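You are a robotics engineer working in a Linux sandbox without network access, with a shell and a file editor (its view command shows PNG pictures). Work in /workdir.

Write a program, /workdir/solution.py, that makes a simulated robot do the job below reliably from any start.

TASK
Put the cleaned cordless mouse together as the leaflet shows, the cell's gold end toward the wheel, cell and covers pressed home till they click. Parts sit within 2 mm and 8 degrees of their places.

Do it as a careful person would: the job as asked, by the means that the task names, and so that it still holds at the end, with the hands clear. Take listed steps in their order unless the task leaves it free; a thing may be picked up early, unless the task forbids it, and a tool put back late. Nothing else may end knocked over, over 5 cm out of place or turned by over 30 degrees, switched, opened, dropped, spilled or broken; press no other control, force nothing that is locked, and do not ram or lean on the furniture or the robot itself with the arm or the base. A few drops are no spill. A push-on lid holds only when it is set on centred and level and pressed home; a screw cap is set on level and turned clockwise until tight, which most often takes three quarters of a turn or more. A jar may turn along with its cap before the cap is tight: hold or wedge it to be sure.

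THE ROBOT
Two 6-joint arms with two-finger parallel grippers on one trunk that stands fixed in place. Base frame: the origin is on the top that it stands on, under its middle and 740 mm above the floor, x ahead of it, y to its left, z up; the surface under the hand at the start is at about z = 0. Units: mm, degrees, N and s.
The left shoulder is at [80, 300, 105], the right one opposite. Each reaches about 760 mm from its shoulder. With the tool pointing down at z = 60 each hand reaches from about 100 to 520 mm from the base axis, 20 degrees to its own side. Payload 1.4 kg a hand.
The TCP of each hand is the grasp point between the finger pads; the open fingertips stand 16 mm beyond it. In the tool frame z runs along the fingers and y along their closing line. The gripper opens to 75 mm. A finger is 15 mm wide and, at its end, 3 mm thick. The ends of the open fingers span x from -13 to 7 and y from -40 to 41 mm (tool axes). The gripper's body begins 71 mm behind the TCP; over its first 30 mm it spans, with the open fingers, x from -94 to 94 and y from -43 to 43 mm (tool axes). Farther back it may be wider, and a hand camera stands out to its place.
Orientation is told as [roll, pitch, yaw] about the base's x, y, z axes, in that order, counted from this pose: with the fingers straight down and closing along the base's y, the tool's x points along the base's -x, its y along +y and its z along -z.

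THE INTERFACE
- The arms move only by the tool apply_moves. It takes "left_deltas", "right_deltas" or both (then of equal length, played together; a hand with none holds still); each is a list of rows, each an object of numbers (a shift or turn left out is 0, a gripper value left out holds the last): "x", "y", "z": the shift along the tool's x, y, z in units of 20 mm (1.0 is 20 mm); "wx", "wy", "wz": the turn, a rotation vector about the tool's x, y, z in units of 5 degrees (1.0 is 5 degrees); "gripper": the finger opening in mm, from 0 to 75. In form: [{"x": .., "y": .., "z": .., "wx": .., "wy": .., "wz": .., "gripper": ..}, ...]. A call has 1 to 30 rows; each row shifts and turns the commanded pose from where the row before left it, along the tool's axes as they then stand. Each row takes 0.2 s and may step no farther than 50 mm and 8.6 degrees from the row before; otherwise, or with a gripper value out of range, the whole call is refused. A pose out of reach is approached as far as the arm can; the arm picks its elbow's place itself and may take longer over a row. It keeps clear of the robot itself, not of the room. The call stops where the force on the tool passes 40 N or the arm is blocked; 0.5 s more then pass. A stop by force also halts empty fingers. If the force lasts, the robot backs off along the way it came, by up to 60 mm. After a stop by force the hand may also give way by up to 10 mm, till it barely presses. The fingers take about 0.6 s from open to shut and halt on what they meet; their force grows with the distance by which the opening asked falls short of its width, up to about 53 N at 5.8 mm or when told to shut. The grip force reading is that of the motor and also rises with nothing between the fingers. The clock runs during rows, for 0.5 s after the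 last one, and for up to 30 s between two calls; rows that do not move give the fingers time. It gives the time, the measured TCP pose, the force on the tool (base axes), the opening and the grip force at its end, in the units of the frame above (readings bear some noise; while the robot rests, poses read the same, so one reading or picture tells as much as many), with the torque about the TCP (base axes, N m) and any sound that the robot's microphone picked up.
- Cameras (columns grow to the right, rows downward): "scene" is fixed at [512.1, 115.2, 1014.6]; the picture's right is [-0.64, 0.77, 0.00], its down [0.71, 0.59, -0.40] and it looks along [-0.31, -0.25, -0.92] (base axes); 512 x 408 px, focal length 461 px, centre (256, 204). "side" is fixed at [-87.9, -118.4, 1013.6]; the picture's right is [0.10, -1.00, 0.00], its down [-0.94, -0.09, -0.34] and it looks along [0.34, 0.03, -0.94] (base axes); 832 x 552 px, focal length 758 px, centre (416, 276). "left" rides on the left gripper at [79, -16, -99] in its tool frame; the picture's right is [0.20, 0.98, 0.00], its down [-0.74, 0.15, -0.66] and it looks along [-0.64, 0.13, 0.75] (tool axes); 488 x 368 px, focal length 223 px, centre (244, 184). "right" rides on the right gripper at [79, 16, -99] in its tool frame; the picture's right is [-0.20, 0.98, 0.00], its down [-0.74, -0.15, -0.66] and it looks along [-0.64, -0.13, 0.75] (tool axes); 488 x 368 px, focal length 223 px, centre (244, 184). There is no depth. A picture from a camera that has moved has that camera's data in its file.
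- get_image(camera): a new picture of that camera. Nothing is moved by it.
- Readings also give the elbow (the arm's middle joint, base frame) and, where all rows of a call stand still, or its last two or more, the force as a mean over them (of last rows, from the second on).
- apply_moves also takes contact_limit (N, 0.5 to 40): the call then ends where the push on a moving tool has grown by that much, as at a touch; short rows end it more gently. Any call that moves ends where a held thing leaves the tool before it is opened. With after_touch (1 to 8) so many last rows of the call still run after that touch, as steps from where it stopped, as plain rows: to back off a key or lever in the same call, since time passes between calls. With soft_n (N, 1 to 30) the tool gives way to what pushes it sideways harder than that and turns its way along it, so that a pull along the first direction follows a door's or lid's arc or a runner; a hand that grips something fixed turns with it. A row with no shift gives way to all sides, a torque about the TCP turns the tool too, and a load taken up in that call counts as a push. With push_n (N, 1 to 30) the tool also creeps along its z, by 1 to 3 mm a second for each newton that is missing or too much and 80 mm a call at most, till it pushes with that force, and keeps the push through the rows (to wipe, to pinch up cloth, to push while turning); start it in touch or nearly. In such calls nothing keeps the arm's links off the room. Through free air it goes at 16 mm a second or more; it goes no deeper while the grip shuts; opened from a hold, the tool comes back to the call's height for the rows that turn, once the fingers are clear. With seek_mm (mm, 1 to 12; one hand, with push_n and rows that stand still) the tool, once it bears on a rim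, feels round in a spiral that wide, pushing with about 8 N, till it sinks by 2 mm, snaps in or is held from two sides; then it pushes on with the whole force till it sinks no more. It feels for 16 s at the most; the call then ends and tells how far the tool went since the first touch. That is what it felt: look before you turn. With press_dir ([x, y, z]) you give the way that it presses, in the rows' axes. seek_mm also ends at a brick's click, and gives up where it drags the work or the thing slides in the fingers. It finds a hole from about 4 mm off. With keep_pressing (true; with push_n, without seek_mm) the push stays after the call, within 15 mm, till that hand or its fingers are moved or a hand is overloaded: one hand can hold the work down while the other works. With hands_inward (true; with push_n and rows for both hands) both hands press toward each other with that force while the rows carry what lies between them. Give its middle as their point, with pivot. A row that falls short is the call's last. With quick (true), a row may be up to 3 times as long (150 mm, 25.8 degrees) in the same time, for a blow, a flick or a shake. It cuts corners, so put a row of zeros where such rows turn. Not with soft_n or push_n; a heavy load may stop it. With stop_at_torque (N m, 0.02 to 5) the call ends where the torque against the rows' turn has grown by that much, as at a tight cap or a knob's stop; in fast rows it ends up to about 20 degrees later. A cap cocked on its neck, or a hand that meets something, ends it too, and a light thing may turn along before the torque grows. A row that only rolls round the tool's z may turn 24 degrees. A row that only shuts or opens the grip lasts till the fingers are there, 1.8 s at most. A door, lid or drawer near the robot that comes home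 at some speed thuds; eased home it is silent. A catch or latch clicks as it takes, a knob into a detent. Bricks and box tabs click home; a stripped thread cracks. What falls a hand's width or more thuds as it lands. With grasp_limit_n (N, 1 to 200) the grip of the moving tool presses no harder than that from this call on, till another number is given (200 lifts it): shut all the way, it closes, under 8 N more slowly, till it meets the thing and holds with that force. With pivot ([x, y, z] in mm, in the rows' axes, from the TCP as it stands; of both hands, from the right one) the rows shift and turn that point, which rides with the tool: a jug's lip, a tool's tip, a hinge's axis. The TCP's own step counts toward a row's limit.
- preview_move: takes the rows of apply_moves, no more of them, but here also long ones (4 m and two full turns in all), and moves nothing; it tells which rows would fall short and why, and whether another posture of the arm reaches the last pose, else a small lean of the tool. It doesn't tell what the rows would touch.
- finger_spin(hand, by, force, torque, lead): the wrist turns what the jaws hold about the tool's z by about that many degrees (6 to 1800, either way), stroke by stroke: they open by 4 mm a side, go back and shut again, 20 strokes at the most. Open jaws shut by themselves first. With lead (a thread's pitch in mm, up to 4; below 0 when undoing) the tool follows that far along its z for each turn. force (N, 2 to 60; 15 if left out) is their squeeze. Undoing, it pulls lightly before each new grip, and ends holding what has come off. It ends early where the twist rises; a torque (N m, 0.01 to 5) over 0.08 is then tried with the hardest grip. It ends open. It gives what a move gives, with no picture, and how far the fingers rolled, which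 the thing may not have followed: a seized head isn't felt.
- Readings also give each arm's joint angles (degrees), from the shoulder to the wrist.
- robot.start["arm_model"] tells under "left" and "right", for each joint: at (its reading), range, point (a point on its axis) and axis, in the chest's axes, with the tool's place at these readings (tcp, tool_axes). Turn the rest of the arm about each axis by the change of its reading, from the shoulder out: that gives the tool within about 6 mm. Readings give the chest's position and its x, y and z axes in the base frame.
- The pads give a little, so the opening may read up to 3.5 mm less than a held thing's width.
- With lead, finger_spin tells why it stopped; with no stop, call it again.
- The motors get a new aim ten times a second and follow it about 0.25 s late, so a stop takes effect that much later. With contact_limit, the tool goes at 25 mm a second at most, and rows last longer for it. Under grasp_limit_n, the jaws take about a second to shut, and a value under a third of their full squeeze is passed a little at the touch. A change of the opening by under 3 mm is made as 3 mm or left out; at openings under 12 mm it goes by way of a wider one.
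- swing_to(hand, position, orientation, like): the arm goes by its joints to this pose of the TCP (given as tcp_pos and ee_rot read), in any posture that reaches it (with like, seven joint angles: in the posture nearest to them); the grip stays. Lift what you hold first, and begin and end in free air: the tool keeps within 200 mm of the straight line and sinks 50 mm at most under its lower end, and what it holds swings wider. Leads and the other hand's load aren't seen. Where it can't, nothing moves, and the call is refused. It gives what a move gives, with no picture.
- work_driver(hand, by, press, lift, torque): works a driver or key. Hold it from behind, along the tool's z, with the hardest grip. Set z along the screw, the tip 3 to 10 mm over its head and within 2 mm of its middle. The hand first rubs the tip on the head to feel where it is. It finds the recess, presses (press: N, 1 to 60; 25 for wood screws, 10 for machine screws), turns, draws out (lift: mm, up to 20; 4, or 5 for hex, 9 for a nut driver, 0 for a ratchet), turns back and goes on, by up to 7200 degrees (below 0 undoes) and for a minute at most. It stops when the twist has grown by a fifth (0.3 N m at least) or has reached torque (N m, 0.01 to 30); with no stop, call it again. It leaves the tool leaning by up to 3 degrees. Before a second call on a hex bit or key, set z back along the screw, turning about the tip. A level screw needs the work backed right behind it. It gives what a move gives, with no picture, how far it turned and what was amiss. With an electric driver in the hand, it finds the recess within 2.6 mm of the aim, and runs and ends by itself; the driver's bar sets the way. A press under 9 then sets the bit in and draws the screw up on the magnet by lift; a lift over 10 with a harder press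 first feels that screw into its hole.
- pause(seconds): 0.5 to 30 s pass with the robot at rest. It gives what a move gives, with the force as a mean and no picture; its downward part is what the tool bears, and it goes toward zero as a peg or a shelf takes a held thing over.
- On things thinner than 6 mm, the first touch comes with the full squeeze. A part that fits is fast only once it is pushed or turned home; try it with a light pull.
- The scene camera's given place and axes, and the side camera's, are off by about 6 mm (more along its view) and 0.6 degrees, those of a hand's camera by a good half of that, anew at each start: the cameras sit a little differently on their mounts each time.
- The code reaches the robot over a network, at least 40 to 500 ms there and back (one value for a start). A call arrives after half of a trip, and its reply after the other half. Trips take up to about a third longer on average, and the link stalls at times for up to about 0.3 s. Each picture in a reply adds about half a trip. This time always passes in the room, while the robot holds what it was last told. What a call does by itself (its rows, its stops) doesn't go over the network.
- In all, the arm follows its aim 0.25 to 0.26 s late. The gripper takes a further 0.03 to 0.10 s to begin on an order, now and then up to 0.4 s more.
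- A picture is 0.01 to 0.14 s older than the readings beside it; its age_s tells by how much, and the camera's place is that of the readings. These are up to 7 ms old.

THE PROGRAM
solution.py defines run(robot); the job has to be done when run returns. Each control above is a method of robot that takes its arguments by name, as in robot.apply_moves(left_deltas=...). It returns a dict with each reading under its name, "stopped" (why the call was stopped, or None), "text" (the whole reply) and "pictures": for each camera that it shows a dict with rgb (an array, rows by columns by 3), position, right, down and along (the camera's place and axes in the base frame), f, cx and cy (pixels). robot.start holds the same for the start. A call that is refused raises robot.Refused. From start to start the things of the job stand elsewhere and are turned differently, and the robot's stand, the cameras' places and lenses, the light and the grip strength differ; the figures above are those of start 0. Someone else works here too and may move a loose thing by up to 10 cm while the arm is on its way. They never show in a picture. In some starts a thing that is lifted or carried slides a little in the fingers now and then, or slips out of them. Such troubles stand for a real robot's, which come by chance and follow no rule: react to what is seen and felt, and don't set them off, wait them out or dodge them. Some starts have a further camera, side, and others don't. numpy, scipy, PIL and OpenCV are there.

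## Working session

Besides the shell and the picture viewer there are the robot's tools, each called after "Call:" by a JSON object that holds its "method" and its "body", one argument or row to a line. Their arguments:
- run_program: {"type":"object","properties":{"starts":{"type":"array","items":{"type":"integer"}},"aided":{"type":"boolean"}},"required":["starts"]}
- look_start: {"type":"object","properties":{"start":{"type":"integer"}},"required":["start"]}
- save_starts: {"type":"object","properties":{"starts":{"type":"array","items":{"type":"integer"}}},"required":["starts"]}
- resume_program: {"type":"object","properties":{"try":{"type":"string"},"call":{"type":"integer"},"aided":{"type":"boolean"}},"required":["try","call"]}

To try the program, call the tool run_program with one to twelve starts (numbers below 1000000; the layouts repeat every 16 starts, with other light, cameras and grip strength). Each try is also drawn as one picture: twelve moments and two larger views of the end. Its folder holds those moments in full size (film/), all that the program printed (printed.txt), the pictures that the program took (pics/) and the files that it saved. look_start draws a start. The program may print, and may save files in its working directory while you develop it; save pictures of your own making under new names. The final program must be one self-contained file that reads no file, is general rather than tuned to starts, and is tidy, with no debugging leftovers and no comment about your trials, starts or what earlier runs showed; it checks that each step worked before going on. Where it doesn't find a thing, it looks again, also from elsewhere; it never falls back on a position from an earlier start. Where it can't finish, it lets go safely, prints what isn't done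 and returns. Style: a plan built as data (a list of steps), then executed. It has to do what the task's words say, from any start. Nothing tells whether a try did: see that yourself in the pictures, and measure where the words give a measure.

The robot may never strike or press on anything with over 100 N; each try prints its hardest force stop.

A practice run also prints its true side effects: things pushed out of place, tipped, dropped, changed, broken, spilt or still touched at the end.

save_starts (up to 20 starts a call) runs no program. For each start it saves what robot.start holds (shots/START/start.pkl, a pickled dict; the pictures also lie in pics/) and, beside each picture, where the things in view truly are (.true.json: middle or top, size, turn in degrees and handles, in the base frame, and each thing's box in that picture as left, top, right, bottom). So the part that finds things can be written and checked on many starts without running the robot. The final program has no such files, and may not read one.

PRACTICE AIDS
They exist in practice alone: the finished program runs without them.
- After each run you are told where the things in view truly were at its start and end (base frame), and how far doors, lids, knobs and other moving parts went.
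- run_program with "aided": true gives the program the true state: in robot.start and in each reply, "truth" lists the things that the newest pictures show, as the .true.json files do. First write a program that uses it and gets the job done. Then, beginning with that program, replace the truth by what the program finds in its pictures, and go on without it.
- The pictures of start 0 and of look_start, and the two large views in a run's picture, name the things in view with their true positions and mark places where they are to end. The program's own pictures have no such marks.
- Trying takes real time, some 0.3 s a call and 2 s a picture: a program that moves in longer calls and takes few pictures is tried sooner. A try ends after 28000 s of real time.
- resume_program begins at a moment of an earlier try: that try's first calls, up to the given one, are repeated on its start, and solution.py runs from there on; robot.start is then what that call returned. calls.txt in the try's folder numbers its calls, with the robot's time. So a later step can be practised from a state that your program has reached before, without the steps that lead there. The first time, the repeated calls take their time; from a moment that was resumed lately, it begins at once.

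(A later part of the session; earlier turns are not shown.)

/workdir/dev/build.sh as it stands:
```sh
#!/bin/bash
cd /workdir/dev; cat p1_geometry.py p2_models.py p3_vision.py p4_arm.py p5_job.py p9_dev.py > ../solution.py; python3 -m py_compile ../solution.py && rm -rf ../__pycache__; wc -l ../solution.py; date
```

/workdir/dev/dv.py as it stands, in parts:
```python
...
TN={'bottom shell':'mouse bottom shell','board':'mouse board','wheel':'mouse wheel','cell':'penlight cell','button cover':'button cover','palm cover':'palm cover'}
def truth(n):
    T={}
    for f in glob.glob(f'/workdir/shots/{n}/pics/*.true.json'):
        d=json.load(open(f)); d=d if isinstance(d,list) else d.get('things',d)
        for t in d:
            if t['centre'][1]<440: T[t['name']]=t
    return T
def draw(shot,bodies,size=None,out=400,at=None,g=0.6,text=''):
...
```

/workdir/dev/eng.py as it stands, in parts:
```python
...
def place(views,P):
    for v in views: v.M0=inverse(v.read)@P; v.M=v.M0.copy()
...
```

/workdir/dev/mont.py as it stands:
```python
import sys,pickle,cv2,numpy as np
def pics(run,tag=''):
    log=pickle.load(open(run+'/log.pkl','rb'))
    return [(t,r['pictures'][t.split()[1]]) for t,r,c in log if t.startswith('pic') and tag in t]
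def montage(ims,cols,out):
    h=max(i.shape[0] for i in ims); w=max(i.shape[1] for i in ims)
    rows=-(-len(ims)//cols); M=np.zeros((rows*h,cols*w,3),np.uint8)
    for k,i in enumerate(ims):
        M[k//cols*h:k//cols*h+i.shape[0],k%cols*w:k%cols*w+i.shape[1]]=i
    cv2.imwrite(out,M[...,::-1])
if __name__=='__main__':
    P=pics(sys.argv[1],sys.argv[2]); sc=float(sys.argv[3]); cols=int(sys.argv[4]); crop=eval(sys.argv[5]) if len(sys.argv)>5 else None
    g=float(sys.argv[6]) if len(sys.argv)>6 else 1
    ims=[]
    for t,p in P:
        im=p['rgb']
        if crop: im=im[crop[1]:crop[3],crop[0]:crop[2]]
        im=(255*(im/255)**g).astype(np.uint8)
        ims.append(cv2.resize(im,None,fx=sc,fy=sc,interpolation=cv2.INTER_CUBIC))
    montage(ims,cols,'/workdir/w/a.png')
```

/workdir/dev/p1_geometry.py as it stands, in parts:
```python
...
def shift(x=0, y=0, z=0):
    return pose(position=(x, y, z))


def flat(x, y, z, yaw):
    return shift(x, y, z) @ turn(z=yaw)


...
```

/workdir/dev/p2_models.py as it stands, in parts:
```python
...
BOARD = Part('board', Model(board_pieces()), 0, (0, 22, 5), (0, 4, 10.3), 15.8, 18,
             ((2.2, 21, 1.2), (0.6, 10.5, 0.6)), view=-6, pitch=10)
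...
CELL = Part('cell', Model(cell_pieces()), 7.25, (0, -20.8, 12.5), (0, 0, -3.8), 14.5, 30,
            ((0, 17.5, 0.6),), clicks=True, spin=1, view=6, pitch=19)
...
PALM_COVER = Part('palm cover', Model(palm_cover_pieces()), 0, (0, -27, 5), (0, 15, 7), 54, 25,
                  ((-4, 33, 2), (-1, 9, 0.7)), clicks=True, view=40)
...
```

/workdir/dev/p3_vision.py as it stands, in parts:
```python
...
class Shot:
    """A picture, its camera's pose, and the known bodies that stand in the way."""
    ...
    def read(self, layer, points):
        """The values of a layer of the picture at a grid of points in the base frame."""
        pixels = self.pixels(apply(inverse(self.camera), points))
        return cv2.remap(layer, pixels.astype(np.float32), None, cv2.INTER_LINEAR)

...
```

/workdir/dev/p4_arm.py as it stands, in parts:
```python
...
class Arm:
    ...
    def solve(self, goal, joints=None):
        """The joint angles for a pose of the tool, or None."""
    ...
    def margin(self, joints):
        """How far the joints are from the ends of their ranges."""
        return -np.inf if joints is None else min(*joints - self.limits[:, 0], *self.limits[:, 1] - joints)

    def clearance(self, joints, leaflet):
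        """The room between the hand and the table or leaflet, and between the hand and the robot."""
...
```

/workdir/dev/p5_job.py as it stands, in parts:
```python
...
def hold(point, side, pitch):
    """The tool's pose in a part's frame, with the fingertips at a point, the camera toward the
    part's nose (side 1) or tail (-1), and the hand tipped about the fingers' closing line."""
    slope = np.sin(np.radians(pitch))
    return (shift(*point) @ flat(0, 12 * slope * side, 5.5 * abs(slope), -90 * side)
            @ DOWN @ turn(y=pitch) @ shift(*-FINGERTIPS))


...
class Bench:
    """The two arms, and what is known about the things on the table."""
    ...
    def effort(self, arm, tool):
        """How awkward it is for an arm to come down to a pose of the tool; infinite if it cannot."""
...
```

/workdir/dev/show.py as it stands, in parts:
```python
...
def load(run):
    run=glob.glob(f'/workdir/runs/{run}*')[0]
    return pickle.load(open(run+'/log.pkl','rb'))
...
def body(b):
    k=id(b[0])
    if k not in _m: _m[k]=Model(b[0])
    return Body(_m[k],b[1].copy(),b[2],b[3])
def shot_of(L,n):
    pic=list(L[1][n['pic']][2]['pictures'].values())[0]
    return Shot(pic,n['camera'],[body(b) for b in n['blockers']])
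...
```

```bash
cd /workdir/dev; cat > t_a.py <<'E'
from dv import *
exec(open('p4_arm.py').read()); exec(open('p5_job.py').read())
for n,p in ((4,BOARD),(12,CELL),(10,CELL),(11,BOARD),(2,PALM_COVER),(11,PALM_COVER)):
    s=pickle.load(open(f'../shots/{n}/start.pkl','rb')); T=truth(n); R=type('R',(),dict(start=s)); B=Bench(R)
    t=T[TN[p.name]]; place=flat(*t['centre'][:2],p.rest,t['yaw']); print(n,p.name,t['centre'],t['yaw'])
    for arm in B.arms:
      for side in(1,-1):
        for pitch in (-45,-34,-19,0,19,34,45):
            tool=place@hold(p.grip,side,pitch); q=arm.solve(tool)
            if arm.margin(q)>-6:
                h=arm.solve(shift(z=45)@tool,q)
                print('  ',arm.side[0],side,pitch,q.round(),'m %.0f %.0f'%(arm.margin(q),arm.margin(h)),np.round(arm.clearance(q,None)),np.round(arm.clearance(h,None)),'%.0f'%B.effort(arm,tool))
E
export OMP_NUM_THREADS=1 OPENBLAS_NUM_THREADS=1; python3 t_a.py
```

```text
4 board [167.0, 295.0, 8.0] 85.0
   l 1 -34 [ -0. -75. 161.  60.  87.  -5.] m 13 18 [ 24. -64.] [ 69. -72.] inf
   l 1 -19 [  2. -51. 155.  57.  89.  -3.] m 20 22 [ 56. -80.] [101. -67.] inf
   l 1 0 [  3. -25. 147.  58.  90.  -2.] m 28 18 [ 61. -67.] [106. -45.] inf
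   l 1 19 [  4.  -2. 137.  64.  90.  -1.] m 24 12 [ 35. -36.] [ 80. -27.] inf
   l 1 34 [  4.  14. 130.  70.  91.  -1.] m 18 7 [ 10. -18.] [ 55. -17.] inf
   l 1 45 [  4.  25. 125.  75.  91.  -1.] m 13 3 [-10.  -9.] [ 35. -13.] inf
12 cell [162.0, 260.0, 7.0] -97.0
   l 1 19 [  80.  -70.  165.   80.  108. -108.] m 8 2 [ 28. -61.] [ 73. -61.] inf
   l 1 34 [141. -45. 170.  79. 114. -41.] m 5 -6 [  3. -67.] [ 48. -67.] inf
   l 1 45 [156. -16. 172.  65. 111. -23.] m 3 1 [-17. -68.] [ 28. -68.] inf
   l -1 -45 [ 63. -81. 165.  67. 126.  46.] m 7 14 [ -9. -51.] [ 36. -51.] inf
   l -1 -34 [ 36. -70. 162.  58. 106.  25.] m 13 22 [ 17. -55.] [ 62. -55.] inf
   l -1 -19 [ 23. -48. 156.  54.  95.  15.] m 19 24 [ 49. -63.] [ 94. -50.] inf
   l -1 0 [ 17. -23. 147.  55.  90.  10.] m 28 21 [ 54. -53.] [ 99. -37.] inf
   l -1 19 [ 15.  -0. 137.  62.  88.   7.] m 26 14 [ 28. -29.] [ 73. -21.] inf
   l -1 34 [ 14.  16. 129.  69.  86.   5.] m 19 8 [  3. -12.] [ 48. -12.] inf
   l -1 45 [ 13.  27. 124.  74.  86.   4.] m 14 4 [-17.  -3.] [28. -8.] inf
10 cell [139.0, 321.0, 7.0] 174.0
   l 1 -34 [ 26. -39. 156.  77. 122. 114.] m 4 -0 [ 17. -44.] [ 62. -42.] inf
   l 1 -19 [ -6. -49. 156.  69. 109.  77.] m 19 9 [ 49. -47.] [ 94. -36.] inf
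   l 1 0 [-38. -37. 154.  63.  90.  46.] m 21 13 [ 54. -35.] [ 99. -27.] inf
   l 1 19 [-53. -15. 149.  62.  80.  30.] m 26 12 [ 28. -15.] [ 73. -14.] inf
   l 1 34 [-59.   3. 144.  64.  76.  21.] m 24 11 [  3. -15.] [ 48. -15.] inf
   l 1 45 [-61.  16. 140.  66.  74.  17.] m 22 10 [-17. -16.] [ 28. -15.] inf
   l -1 -19 [ -23.  -40.  154.   76.   73. -120.] m -2 -2 [ 49. -42.] [ 94. -24.] inf
   l -1 0 [ 18. -47. 157.  70.  90. -78.] m 18 7 [ 54. -40.] [ 99. -31.] inf
   l -1 19 [ 48. -30. 157.  66. 104. -46.] m 18 9 [ 28. -44.] [ 73. -41.] inf
   l -1 34 [ 59. -10. 155.  63. 109. -32.] m 20 10 [  3. -39.] [ 48. -44.] inf
   l -1 45 [ 64.   6. 153.  61. 112. -24.] m 22 12 [-17. -34.] [ 28. -42.] inf
   r 1 -45 [83. 55. 57. 23. 89. -1.] m 55 47 [ -9. 137.] [ 36. 144.] inf
11 board [120.0, -230.0, 8.0] -122.0
   l 1 19 [  92.   49.   63.   58.  106. -121.] m -3 -3 [35. 94.] [ 80. 112.] inf
   l 1 34 [  96.   45.   78.   40.  120. -120.] m -2 -2 [10. 80.] [55. 90.] inf
   l 1 45 [  98.   44.   87.   27.  130. -122.] m -4 -4 [-10.  77.] [35. 78.] inf
   l -1 -45 [ 91.  45.  71.  37. 127.  50.] m 51 42 [-2. 74.] [43. 87.] inf
   l -1 -34 [ 88.  51.  56.  52. 118.  51.] m 36 25 [24. 84.] [ 69. 102.] 7
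   r 1 -19 [  40.  -39.  151.   73.   72. -109.] m 9 4 [ 56. -28.] [101. -15.] inf
   r 1 0 [ 75. -41. 154.  68.  90. -73.] m 20 10 [ 61. -35.] [106. -21.] inf
   r 1 19 [ 99. -25. 153.  65. 104. -47.] m 22 10 [ 35. -32.] [ 80. -25.] inf
   r 1 34 [109.  -7. 151.  64. 110. -34.] m 24 10 [ 10. -22.] [ 55. -26.] inf
   r 1 45 [114.   7. 148.  64. 113. -26.] m 24 10 [-10. -15.] [ 35. -24.] inf
   r -1 -34 [ 81. -33. 152.  76. 121. 118.] m 0 0 [ 24. -34.] [ 69. -25.] inf
   r -1 -19 [ 55. -43. 153.  69. 109.  86.] m 19 8 [ 56. -39.] [101. -23.] inf
   r -1 0 [ 23. -36. 152.  64.  90.  55.] m 23 13 [ 61. -32.] [106. -18.] inf
   r -1 19 [  6. -17. 148.  64.  78.  37.] m 24 12 [ 35. -17.] [ 80. -11.] inf
   r -1 34 [ -1.   1. 144.  65.  73.  27.] m 23 10 [10. -8.] [55. -8.] 48
   r -1 45 [ -4.  14. 141.  67.  70.  21.] m 21 9 [-10.  -8.] [35. -8.] inf
2 palm cover [171.0, -345.0, 15.0] -121.0
   r 1 34 [ 55. -75. 171.  81. 124. -95.] m 4 0 [  6. -59.] [ 51. -42.] inf
   r 1 45 [103. -35. 176.  74. 120. -36.] m -1 -7 [-14. -68.] [ 31. -62.] inf
   r -1 -45 [ -9. -81. 167.  52. 106.  16.] m 7 13 [ -5. -72.] [ 40. -72.] inf
   r -1 -34 [-17. -62. 162.  47.  98.  12.] m 13 24 [ 21. -72.] [ 66. -71.] inf
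   r -1 -19 [-22. -40. 153.  48.  93.   8.] m 22 29 [ 53. -64.] [ 98. -49.] inf
   r -1 0 [-25. -16. 142.  54.  90.   6.] m 33 22 [ 58. -39.] [103. -24.] inf
   r -1 19 [-26.   5. 131.  63.  88.   4.] m 25 13 [ 32. -10.] [77. -6.] 35
   r -1 34 [-27.  20. 122.  72.  88.   3.] m 16 6 [7. 5.] [51.  1.] inf
   r -1 45 [-27.  31. 116.  78.  87.   3.] m 10 1 [-14.  11.] [31.  4.] inf
11 palm cover [167.0, -375.0, 15.0] -140.0
   r 1 34 [  25.  -71.  171.   70.  123. -108.] m 4 10 [  6. -49.] [ 51. -40.] inf
   r 1 45 [ 57. -47. 176.  67. 133. -67.] m -1 4 [-14. -62.] [ 31. -47.] inf
   r -1 -45 [-18. -73. 166.  46. 112.  24.] m 9 19 [ -5. -57.] [ 40. -57.] inf
   r -1 -34 [-28. -57. 161.  44. 102.  19.] m 14 25 [ 21. -55.] [ 66. -54.] inf
   r -1 -19 [-35. -37. 152.  46.  95.  14.] m 23 31 [ 53. -50.] [ 98. -36.] inf
   r -1 0 [-40. -14. 141.  53.  90.  10.] m 34 23 [ 58. -26.] [103. -13.] inf
   r -1 19 [-42.   7. 129.  64.  87.   8.] m 24 13 [32.  0.] [77.  3.] 25
   r -1 34 [-43.  21. 120.  72.  86.   6.] m 16 6 [ 7. 12.] [51.  8.] inf
   r -1 45 [-43.  32. 114.  79.  85.   5.] m 9 0 [-14.  17.] [31.  9.] inf
```

```bash
cd /workdir/dev; ./build.sh
```

```text
1343 ../solution.py
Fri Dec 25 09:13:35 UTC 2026
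```

Call:
{"method": "run_program", "body": {
  "starts": [17,22,25,29]
}}

```text
start 17: the program ran to its end; ended at 498 s after 269 calls; force stops 0; side effects: none; picture: runs/013_start17/film.png
truly, at the start (base frame, mm): mouse bottom shell middle [414.0, 114.0, 10.0], turned 15.0 degrees; mouse board middle [235.0, 119.0, 8.0], turned -179.0 degrees; mouse wheel middle [265.0, -25.0, 12.0], turned 175.0 degrees; penlight cell middle [231.0, 351.0, 7.0], turned -73.0 degrees; button cover middle [376.0, -58.0, 14.0], turned 5.0 degrees; palm cover middle [173.0, -168.0, 15.0], turned -126.0 degrees; wheel holder middle [318.0, 205.0, 5.0], turned -90.0 degrees; cell rest middle [268.0, 280.0, 3.0], turned -90.0 degrees; leaflet middle [606.0, 52.0, 133.0], turned -94.0 degrees; scorched cell middle [279.0, 685.0, 13.0], turned -90.0 degrees; spare cell rest middle [278.0, 685.0, 3.0], turned -90.0 degrees
truly, at the end (base frame, mm): mouse bottom shell middle [180.0, -76.0, 10.0], turned 89.0 degrees; mouse board middle [158.0, -75.0, 13.0], turned 88.0 degrees; mouse wheel middle [154.0, -75.0, 19.0], turned -91.0 degrees; penlight cell middle [201.0, -76.0, 14.0], turned 88.0 degrees; button cover middle [153.0, -75.0, 20.0], turned 89.0 degrees; palm cover middle [207.0, -76.0, 20.0], turned 88.0 degrees; scorched cell middle [279.0, 685.0, 13.0], turned -90.0 degrees; spare cell rest middle [278.0, 685.0, 3.0], turned -90.0 degrees; cell rest middle [268.0, 280.0, 3.0], turned -90.0 degrees; wheel holder middle [318.0, 205.0, 5.0], turned -90.0 degrees; pack cover middle [278.0, 900.0, 20.0], turned -90.0 degrees; battery pack shell middle [278.0, 900.0, 16.0], turned -90.0 degrees

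start 22: the program ran to its end; ended at 243 s after 128 calls; force stops 0; side effects: none; picture: runs/013_start22/film.png
truly, at the start (base frame, mm): mouse bottom shell middle [370.0, 165.0, 10.0], turned 8.0 degrees; mouse board middle [123.0, 96.0, 8.0], turned -6.0 degrees; mouse wheel middle [272.0, -113.0, 12.0], turned -92.0 degrees; penlight cell middle [289.0, 78.0, 7.0], turned -71.0 degrees; button cover middle [131.0, -97.0, 14.0], turned 95.0 degrees; palm cover middle [290.0, -215.0, 15.0], turned -53.0 degrees; wheel holder middle [268.0, 155.0, 5.0], turned -90.0 degrees; cell rest middle [218.0, 230.0, 3.0], turned -90.0 degrees; leaflet middle [539.0, -46.0, 133.0], turned -87.0 degrees
truly, at the end (base frame, mm): mouse bottom shell middle [194.0, 29.0, 10.0], turned 90.0 degrees; mouse board middle [171.0, 29.0, 13.0], turned 90.0 degrees; mouse wheel middle [209.0, -57.0, 12.0], turned -91.0 degrees; penlight cell middle [289.0, 78.0, 7.0], turned -71.0 degrees; button cover middle [131.0, -97.0, 14.0], turned 95.0 degrees; palm cover middle [290.0, -215.0, 15.0], turned -53.0 degrees; cell rest middle [218.0, 230.0, 3.0], turned -90.0 degrees; wheel holder middle [268.0, 155.0, 5.0], turned -90.0 degrees
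not done wheel

start 25: the program ran to its end; ended at 151 s after 73 calls; force stops 0; side effects: none; picture: runs/013_start25/film.png
truly, at the start (base frame, mm): mouse bottom shell middle [161.0, -16.0, 10.0], turned -100.0 degrees; mouse board middle [341.0, 29.0, 8.0], turned -15.0 degrees; mouse wheel middle [255.0, 158.0, 12.0], turned 88.0 degrees; penlight cell middle [346.0, 290.0, 7.0], turned 20.0 degrees; button cover middle [359.0, 118.0, 14.0], turned -3.0 degrees; palm cover middle [207.0, -126.0, 15.0], turned -36.0 degrees; wheel holder middle [318.0, 205.0, 5.0], turned -90.0 degrees; cell rest middle [268.0, 280.0, 3.0], turned -90.0 degrees; leaflet middle [586.0, 52.0, 133.0], turned -79.0 degrees; scorched cell middle [279.0, 685.0, 13.0], turned -90.0 degrees; spare cell rest middle [278.0, 685.0, 3.0], turned -90.0 degrees
truly, at the end (base frame, mm): mouse bottom shell middle [161.0, -17.0, 10.0], turned -100.0 degrees; mouse board middle [183.0, -20.0, 13.0], turned -100.0 degrees; mouse wheel middle [231.0, 123.0, 8.0], turned -151.0 degrees; penlight cell middle [346.0, 290.0, 7.0], turned 20.0 degrees; button cover middle [359.0, 118.0, 14.0], turned -3.0 degrees; palm cover middle [207.0, -126.0, 15.0], turned -36.0 degrees; scorched cell middle [279.0, 685.0, 13.0], turned -90.0 degrees; spare cell rest middle [278.0, 685.0, 3.0], turned -90.0 degrees; cell rest middle [268.0, 280.0, 3.0], turned -90.0 degrees; wheel holder middle [318.0, 205.0, 5.0], turned -90.0 degrees
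not done wheel

start 29: the program ran to its end; ended at 584 s after 322 calls; force stops 0; side effects: none; picture: runs/013_start29/film.png
truly, at the start (base frame, mm): mouse bottom shell middle [255.0, -35.0, 10.0], turned -25.0 degrees; mouse board middle [341.0, -147.0, 8.0], turned 43.0 degrees; mouse wheel middle [348.0, 104.0, 12.0], turned 159.0 degrees; penlight cell middle [215.0, 322.0, 7.0], turned -58.0 degrees; button cover middle [127.0, -182.0, 14.0], turned -8.0 degrees; palm cover middle [291.0, -232.0, 15.0], turned -136.0 degrees; wheel holder middle [268.0, 155.0, 5.0], turned -90.0 degrees; cell rest middle [218.0, 230.0, 3.0], turned -90.0 degrees; leaflet middle [525.0, 37.0, 133.0], turned -96.0 degrees; scorched cell middle [229.0, 635.0, 13.0], turned -90.0 degrees; spare cell rest middle [228.0, 635.0, 3.0], turned -90.0 degrees
truly, at the end (base frame, mm): mouse bottom shell middle [195.0, -54.0, 10.0], turned 90.0 degrees; mouse board middle [172.0, -54.0, 13.0], turned 89.0 degrees; mouse wheel middle [169.0, -54.0, 19.0], turned -91.0 degrees; penlight cell middle [215.0, -54.0, 15.0], turned 90.0 degrees; button cover middle [127.0, -182.0, 14.0], turned -8.0 degrees; palm cover middle [291.0, -232.0, 15.0], turned -136.0 degrees; scorched cell middle [229.0, 635.0, 13.0], turned -90.0 degrees; spare cell rest middle [228.0, 635.0, 3.0], turned -90.0 degrees; cell rest middle [218.0, 230.0, 3.0], turned -90.0 degrees; pack cover middle [228.0, 850.0, 20.0], turned -90.0 degrees; battery pack shell middle [228.0, 850.0, 16.0], turned -90.0 degrees; wheel holder middle [268.0, 155.0, 5.0], turned -90.0 degrees
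not done cell
```

```bash
cd /workdir/runs; for s in 22 25; do echo == $s; sed -n '/bring wheel/,$p' 013_start$s/notes.txt | cut -c1-135 | head -42; done
```

```text
== 22
60 bring wheel 5.33 0.00
65 take wheel right 1 10 5.33
66 spot wheel 0.84 0.82 <267.5 -115.2 14.9 yaw 88.4 tilt 0.1>
66 near [0.5 -12.0 -34.0 0.2 -0.4 0.7]
68 track wheel 0.83 0.78 [-1.5 -3.2 0.5 0.0 0.1 0.3]
68 near [2.5 -1.8 2.6 0.0 0.1 0.5]
68 near [2.5 -1.8 -12.6 0.0 0.1 0.5]
70 track wheel 0.83 0.81 [0.4 -0.2 1.2 -0.0 0.4 -0.4]
70 near [-0.3 -0.1 2.2 -0.1 0.2 -0.3]
72 track wheel 0.84 0.82 [0.4 1.2 -0.3 -0.0 -0.0 0.4]
72 near [-0.6 -0.5 -1.0 -0.4 0.6 0.2]
73 gripped 7.00 [0.0 0.0 0.0]
75 feel 0.76 0.73 [-0.3 -0.0 0.0 -0.0 2.4 0.8]
78 feel 0.39 0.16 [0.1 -0.1 0.1 0.0 -0.1 -0.6]
78 TROUBLE the wheel lies badly in the fingers
85 bring wheel 3.33 0.00
87 take wheel right 1 10 3.33
88 spot wheel 0.87 0.86 <207.6 -60.8 16.1 yaw 89.5 tilt 0.5>
88 near [-3.2 -1.3 -33.1 0.0 0.0 -0.4]
90 track wheel 0.83 0.80 [1.1 -0.8 1.0 0.0 0.2 -0.0]
90 near [1.5 1.6 1.5 -0.0 -0.2 -0.2]
90 near [1.5 1.6 -13.7 -0.0 -0.2 -0.2]
92 track wheel 0.80 0.85 [-0.1 -1.2 -0.3 -0.0 0.2 0.3]
92 near [1.5 0.4 0.0 -0.0 -0.1 0.3]
93 gripped 7.40 [0.0 0.0 0.0]
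95 feel 0.76 0.84 [0.2 -0.7 2.6 0.0 -0.9 -0.8]
98 feel 0.36 0.20 [0.0 0.2 0.4 -0.0 0.1 -0.3]
98 TROUBLE the wheel lies badly in the fingers
105 bring wheel 3.33 0.00
107 take wheel right 1 10 3.33
108 spot wheel 0.86 0.85 <207.4 -60.4 17.0 yaw 90.4 tilt 0.8>
108 near [-3.0 -0.3 -33.4 0.3 0.0 0.5]
110 track wheel 0.84 0.85 [1.0 0.1 -0.2 -0.0 0.2 0.5]
110 near [-0.2 0.5 1.1 0.2 -0.3 0.3]
110 near [-0.2 0.5 -14.1 0.2 -0.3 0.3]
112 track wheel 0.82 0.86 [0.4 -0.7 0.4 -0.0 0.5 -0.6]
112 near [0.1 -0.3 1.1 -0.0 0.1 -0.6]
113 gripped 7.00 [0.0 0.0 0.0]
115 feel 0.73 0.74 [-0.0 -0.1 0.3 0.0 1.1 0.1]
118 feel 0.40 0.30 [0.0 0.1 0.0 0.0 -0.1 -0.1]
118 TROUBLE the wheel lies badly in the fingers
128 cpu 32.08
== 25
44 bring wheel 3.33 0.00
46 take wheel left 1 10 3.33
47 spot wheel 0.87 0.85 <256.4 150.4 10.1 yaw 90.0 tilt 0.3>
47 near [-7.9 -8.3 -41.3 -0.0 0.0 2.4]
49 track wheel 0.89 0.86 [-1.3 3.6 0.1 0.0 0.6 -0.5]
49 near [-3.1 -0.3 0.5 -0.1 -0.3 -0.3]
49 near [-3.1 -0.3 -14.7 -0.1 -0.3 -0.3]
56 track wheel 0.87 0.83 [0.6 1.1 1.8 -0.0 0.4 0.3]
56 near [-0.9 0.2 2.2 -0.1 -0.0 -0.4]
58 track wheel 0.87 0.80 [0.0 -0.3 1.4 -0.0 0.5 0.2]
58 near [0.2 -0.4 1.9 -0.2 -0.2 -0.3]
60 track wheel 0.89 0.77 [0.7 -0.2 0.0 -0.0 0.8 -0.1]
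60 near [-0.4 -0.2 -0.0 0.1 0.3 -0.5]
61 gripped 7.00 [0.1 -2.9 -5.3]
63 feel 0.84 0.79 [-0.0 0.1 0.1 0.0 0.2 -0.1]
68 TROUBLE the left arm was stopped (stopped in row 22 (left hand): the held thing left the tool; the commanded pose is now the measure
72 survey wheel 0.44 <344.3 107.1 12.2 yaw 0.6 tilt 0.1>
72 TROUBLE the wheel was not found
73 survey wheel 0.44 <344.4 107.4 12.3 yaw 1.4 tilt 0.1>
73 TROUBLE the wheel was not found
73 cpu 29.04
```

```bash
cd /workdir/runs; echo == 29; sed -n '/bring cell/,$p' 013_start29/notes.txt | grep -v -e near -e track | cut -c1-135 | head -32; echo == 17;  grep -v -e near -e track -e watch -e survey -e station 013_start17/notes.txt | cut -c1-110
```

```text
== 29
169 bring cell 32.47 0.39
171 take cell left -1 19 32.47
172 spot cell 0.83 0.77 <220.1 322.0 4.7 yaw -56.8 tilt 1.7>
215 gripped 13.40 [1.4 -4.4 1.1]
217 feel 0.82 0.90 [-0.4 -0.2 4.2 10.3 0.0 -0.7]
221 feel 0.69 0.53 [0.4 -0.7 2.6 -0.2 -0.0 0.3]
222 spot mouse 0.69 0.82 <180.5 2.1 4.9 yaw 89.8 tilt 3.6>
222 station 17.50 [-9.2 -6.0 -12.6 -1.9 5.2 -0.2]
231 watch (0.63 0.80) (0.85 0.58) [-1.0 -0.9 0.5 0.0 -0.1 0.2] [0.1 0.0 -0.1 0.2 0.0 0.7]
231 station 17.50 [-0.3 -3.9 8.2 -0.6 0.9 -0.4]
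237 watch (0.71 0.81) (0.88 0.67) [0.0 -0.5 0.5 -0.1 0.1 -0.0] [-0.1 -0.1 -0.1 -0.9 0.0 0.3]
237 station 17.50 [0.2 -0.2 1.4 -0.6 1.3 -0.2]
240 watch (0.65 0.79) (0.79 0.68) [-0.0 -1.6 0.0 -0.0 -0.2 0.1] [0.0 0.0 0.1 0.5 0.0 -0.0]
240 down 0 [-0.1 -0.0 2.0 -2.0 -0.1 0.0]
243 watch (0.64 0.79) (0.76 0.67) [0.2 -0.1 -0.1 -0.0 -0.3 -0.0] [-0.0 0.0 -0.0 -0.0 0.0 0.1]
243 down 9 [-0.1 -0.0 2.1 -2.3 -0.2 -0.0]
246 watch (0.65 0.80) (0.79 0.69) [-0.5 0.4 -0.0 0.1 -0.3 -0.1] [-0.4 0.0 0.1 -0.7 -0.0 -1.5]
246 down 17 [-0.5 -0.0 2.2 -3.4 -0.3 -1.5]
249 watch (0.64 0.80) (0.76 0.66) [0.3 0.5 -0.2 0.0 -0.2 0.0] [0.0 -0.0 0.0 0.1 0.0 -0.1]
249 down 27 [-0.5 -0.1 2.2 -3.3 -0.3 -1.6]
251 feel 0.58 0.39 [-0.0 -0.6 0.6 -6.8 -0.0 1.3]
252 watch (0.53 0.76) (0.30 0.69) [-0.3 -4.4 0.3 -0.0 -0.0 -0.3] [-0.0 -0.2 0.3 -0.4 0.0 -0.5]
252 TROUBLE the mouse was lost from view
264 survey mouse 0.73 <193.8 -62.1 2.8 yaw 89.9 tilt 1.4>
264 bring cell 8.33 0.00
267 take cell right 1 19 8.33
268 spot cell 0.58 0.28 <214.4 -45.9 10.5 yaw 93.7 tilt 0.5>
270 spot cell 0.62 0.42 <214.8 -47.6 8.3 yaw 90.4 tilt 0.1>
270 bring cell 6.33 0.00
272 take cell right 1 19 6.33
273 spot cell 0.58 0.29 <213.5 -49.2 12.9 yaw 87.8 tilt 0.6>
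275 spot cell 0.58 0.29 <213.6 -49.9 12.7 yaw 87.4 tilt 0.2>
== 17
5 set out 316.49 ((59.05 <170.0 -80.0 0.0 yaw 90.0 tilt 0.0>) (60.63 <170.0 40.0 0.0 yaw -90.0 tilt 0.0>) (70.
8 take bottom shell left 1 0 2.28
9 spot bottom shell 0.84 0.88 <409.9 108.0 -1.5 yaw 16.6 tilt 2.9>
18 gripped 52.50 [2.5 -1.9 -0.7]
20 feel 0.80 0.76 [0.3 1.5 -1.7 0.4 0.4 0.8]
26 bring board 11.00 2.14
28 take board left -1 10 11.00
29 spot board 0.86 0.95 <223.9 118.7 -0.6 yaw -176.9 tilt 2.9>
34 gripped 15.30 [-0.2 -3.1 -1.8]
36 feel 0.79 0.92 [-0.1 0.3 0.8 -1.5 -0.2 -0.8]
40 feel 0.65 0.78 [0.1 -0.1 0.3 0.6 0.1 -0.1]
41 spot bottom shell 0.84 0.91 <165.5 -75.9 1.4 yaw 88.6 tilt 3.3>
80 down 0 [0.5 0.4 0.5 -0.4 -1.4 -0.1]
83 check [0.1 0.3 0.6 0.1 -0.3 -0.5] 0.93 0.71 0.75
83 bring wheel 15.00 0.00
90 take wheel right -1 0 15.00
91 spot wheel 0.80 0.74 <262.0 -21.7 15.1 yaw -3.9 tilt 0.0>
96 gripped 7.00 [0.0 0.0 0.0]
98 feel 0.84 0.78 [0.1 1.2 1.8 0.0 -0.7 0.3]
102 feel 0.51 0.38 [-0.0 -0.3 0.4 -0.0 -0.2 0.4]
103 spot mouse 0.77 0.88 <173.2 -70.5 3.0 yaw 90.0 tilt 0.2>
114 down 0 [-0.0 0.3 1.1 -1.3 1.3 0.5]
117 check [-0.1 0.6 -0.2 -0.4 -1.3 0.6] 0.84 0.59 0.66
117 bring cell 29.80 0.00
123 take cell left -1 19 29.80
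124 spot cell 0.84 0.85 <233.8 344.7 5.8 yaw -70.7 tilt 0.4>
160 gripped 13.30 [-3.1 -3.0 -0.9]
162 feel 0.76 0.85 [-0.1 -0.2 0.7 1.8 0.0 -0.3]
166 feel 0.61 0.51 [0.1 -0.1 0.3 0.1 0.0 0.1]
167 spot mouse 0.78 0.86 <171.0 -77.3 1.0 yaw 89.2 tilt 0.5>
195 down 0 [-1.1 0.3 2.7 -1.5 0.9 -0.0]
197 clicked 9
200 check [0.2 0.1 -1.0 0.5 -0.8 1.1] 0.79 0.73 0.83
200 bring button cover 2.42 0.00
207 take button cover right -1 0 2.42
208 spot button cover 0.64 0.67 <375.2 -54.6 -0.1 yaw 6.0 tilt 0.3>
213 gripped 52.80 [-0.9 0.2 -1.0]
215 feel 0.80 0.79 [0.1 0.1 2.2 -0.1 -0.3 0.1]
218 feel 0.77 0.79 [-0.0 0.0 -0.0 -0.0 0.0 -0.0]
219 spot mouse 0.78 0.81 <177.0 -71.5 3.1 yaw 88.4 tilt 0.7>
227 down 0 [0.3 0.3 0.4 0.1 0.4 -0.0]
229 clicked 9
232 check [0.0 0.5 -0.5 0.8 -0.3 -0.1] 0.78 0.76 0.74
232 bring palm cover 0.00 0.00
234 take palm cover right 1 0 0.00
235 spot palm cover 0.63 0.43 <170.3 -164.5 0.6 yaw -124.2 tilt 1.5>
240 gripped 52.80 [-0.9 -0.6 -1.3]
242 feel 0.78 0.92 [-0.3 -0.2 0.7 -0.6 0.5 -0.3]
246 feel 0.70 0.72 [-0.1 0.1 -0.1 0.4 0.4 -0.2]
247 spot mouse 0.71 0.69 <178.7 -72.2 2.4 yaw 87.9 tilt 1.6>
258 down 0 [-0.2 -0.1 0.6 1.7 -0.4 0.2]
261 down 9 [-0.5 0.2 0.1 -0.9 -0.3 0.8]
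263 clicked 17
266 check [0.0 -0.3 -1.0 -3.8 -0.9 -0.1] 0.83 0.60 0.78
269 cpu 59.09
```

```bash
cd /workdir/runs; sed -n '/bring cell/,/gripped/p' 013_start29/notes.txt | cut -c1-100 | head -22;  sed -n '/bring cell/,/gripped/p' 013_start17/notes.txt | cut -c1-100 | head -0; cd ../dev; export OMP_NUM_THREADS=1 OPENBLAS_NUM_THREADS=1; cat > t_a.py <<'E'
from show import *
L=load('013_start25')
for i in range(63,69): 
    c=L[1][i]; print(i,c[0],c[2].get('time'),c[2].get('left_tcp_pos'),c[2].get('left_grip_width'),c[2].get('heard'),c[2]['stopped'])
print(L[1][64][2]['text'][:500])
s=Shot(L[1][71][2]['pictures']['scene']); ims=[draw(s,[],90,330,at=(231,123,8))]
L=load('013_start29')
for i in range(172,218): 
    c=L[1][i]
    if c[0]=='apply_moves' and i%3==0: print(i,c[2].get('left_tcp_pos'),c[2].get('left_force'),end=';')
ns=[n for n in L[2] if 'pic' in n and 172<n['call']<250]
for n in ns:
    if n['call'] in(217,221,249) or n['kind']=='track':
        s=shot_of(L,n); ims.append(draw(s,[body(b) for b in n['bodies']][::-1],80,330,text=n['text'][:40]))
montage(ims[:3]+ims[-5:],4,'../w/a.png')
E
python3 t_a.py
```

```text
169 bring cell 32.47 0.39
171 take cell left -1 19 32.47
172 spot cell 0.83 0.77 <220.1 322.0 4.7 yaw -56.8 tilt 1.7>
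172 near [13.8 1.7 -36.8 -0.1 -0.7 4.5]
174 track cell 0.85 0.64 [-2.2 -3.4 -2.3 0.9 -0.0 0.8]
174 near [-4.2 1.4 -2.3 0.5 0.0 0.7]
176 track cell 0.85 0.74 [-1.9 3.3 -6.2 0.3 0.0 -0.2]
176 near [0.3 3.5 -7.7 0.1 0.3 -0.2]
178 track cell 0.79 0.75 [-0.9 -1.1 -1.4 0.5 0.0 -0.2]
178 near [0.4 0.6 -1.6 -0.2 -0.4 -0.1]
178 near [0.4 0.6 -20.6 -0.2 -0.4 -0.1]
187 track cell 0.75 0.80 [-0.1 -0.5 0.5 1.4 0.0 -0.1]
187 near [1.6 1.3 -6.6 0.9 -1.3 -0.2]
196 track cell 0.75 0.80 [-0.2 0.2 1.0 1.8 -0.0 -0.1]
196 near [2.5 1.7 -6.6 0.3 0.2 -0.3]
205 track cell 0.76 0.80 [-0.7 -0.4 -1.2 1.6 0.0 0.1]
205 near [1.3 1.1 -6.4 1.1 -2.0 0.1]
214 track cell 0.75 0.80 [0.8 -0.1 -0.3 1.4 -0.0 -0.2]
215 gripped 13.40 [1.4 -4.4 1.1]
264 bring cell 8.33 0.00
267 take cell right 1 19 8.33
268 spot cell 0.58 0.28 <214.4 -45.9 10.5 yaw 93.7 tilt 0.5>
63 preview_move None None None None None
64 apply_moves 134.4 [241.2, 115.4, 80.0] 0.0 None stopped in row 22 (left hand): the held thing left the tool; the commanded pose is now the measured one
65 apply_moves 136.2 [240.5, 116.4, 118.4] 0.0 None None
66 swing_to 137.2 [240.4, 116.7, 118.2] 0.0 None None
67 pause 138.9 [240.3, 116.7, 118.1] 0.0 None None
68 preview_move None None None None None
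time: 134.4
left_tcp_pos: [241.2, 115.4, 80.0]
left_ee_rot: [-2.9, 3.1, -64.0]
left_force: [1.5, -1.0, -0.7]
left_torque: [0.0, 0.09, 0.05]
left_grip_width: 0.0
left_grip_force: 0.0
left_joint angles: [47.2, 10.6, 0.0, 103.9, 69.3, 88.1, -16.8]
left_elbow: [107.0, 250.0, 364.0]
right_tcp_pos: [77.2, -528.2, 121.0]
right_ee_rot: [-0.4, -1.2, -84.9]
right_force: [-0.1, -1.0, -0.2]
right_torque: [0.08, -0.01, -0.02]
right_grip_width: 74.9
right_grip_force: 0.2
right_joint angles: [-85.3, -1.0, 0.0,
174 [219.0, 323.0, 34.7] [3.0, -0.1, -0.4];180 [215.0, 324.9, 14.6] [0.5, 1.0, 10.4];183 [215.5, 325.2, 14.3] [5.8, 4.4, 12.0];189 [215.5, 325.0, 13.6] [2.0, 2.3, 15.0];192 [215.7, 325.3, 13.5] [2.5, 2.2, 16.1];198 [215.3, 325.5, 13.7] [4.5, 0.6, 15.5];201 [214.8, 326.0, 14.4] [6.4, 3.0, 13.6];207 [213.2, 326.0, 13.1] [8.3, 2.6, 18.1];210 [213.5, 325.1, 13.0] [8.6, 3.3, 18.2];
```

View /workdir/w/a.png

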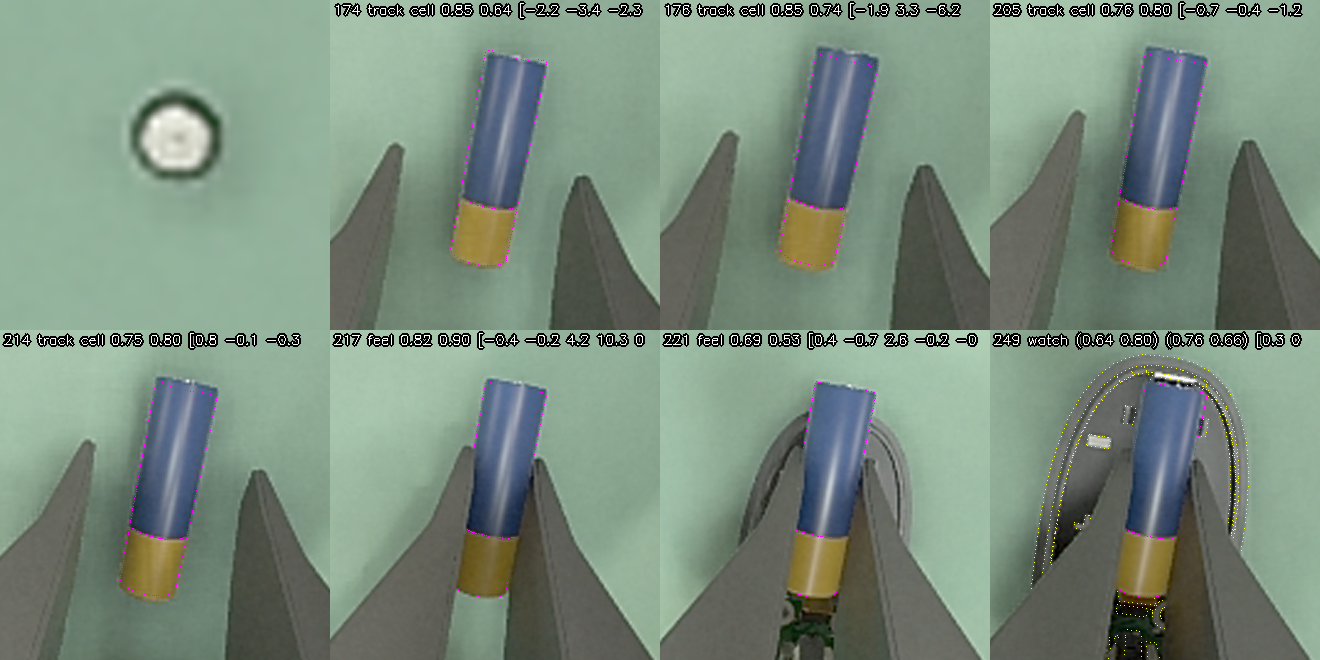

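```bash
cd /workdir/dev; export OMP_NUM_THREADS=1 OPENBLAS_NUM_THREADS=1; python3 show.py 013_start17 208,235,224,226,258,266 130 330 4; grep -e '^2[0-6][0-9] ' ../runs/013_start17/notes.txt | grep -e track -e watch | cut -c1-120
```

```text
210 track button cover 0.62 0.64 [1.5 -1.9 -0.2 0.2 -0.1 -0.4]
212 track button cover 0.56 0.62 [-0.9 0.5 0.1 -0.1 -0.1 0.1]
222 watch (0.79 0.80) (0.80 0.81) [0.1 -0.3 0.1 -0.2 -0.1 0.0] [-0.0 -0.0 0.0 0.1 0.0 0.0]
224 watch (0.80 0.72) (0.76 0.66) [-0.0 0.3 -0.6 0.2 0.0 -0.0] [0.0 0.0 -0.0 -0.1 0.1 -0.1]
227 watch (0.81 0.73) (0.77 0.65) [-0.0 0.0 0.3 0.0 -0.0 -0.1] [0.0 0.1 -0.0 0.2 -0.0 0.0]
237 track palm cover 0.70 0.33 [-0.6 0.4 0.3 -0.6 -0.3 -1.5]
239 track palm cover 0.67 0.52 [-0.1 -0.1 0.2 -0.4 -0.7 -0.0]
250 watch (0.76 0.73) (0.67 0.84) [-0.2 -0.3 0.3 -0.1 0.1 0.0] [0.0 -0.0 -0.2 -0.0 0.2 0.2]
252 watch (0.73 0.68) (0.67 0.66) [-0.0 0.1 -0.6 0.3 0.0 0.0] [-0.1 0.1 -0.3 0.5 0.0 -0.3]
255 watch (0.74 0.70) (0.71 0.69) [-0.1 0.4 0.2 0.1 0.2 -0.1] [0.0 0.1 0.1 0.1 0.0 0.0]
258 watch (0.72 0.72) (0.70 0.78) [0.7 -1.0 -0.2 0.0 -0.2 0.5] [0.0 -0.1 0.1 0.9 -0.5 0.7]
261 watch (0.73 0.72) (0.74 0.72) [0.1 0.1 0.2 0.1 -0.3 0.1] [-0.1 -0.2 0.1 -2.4 -0.1 0.6]
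```

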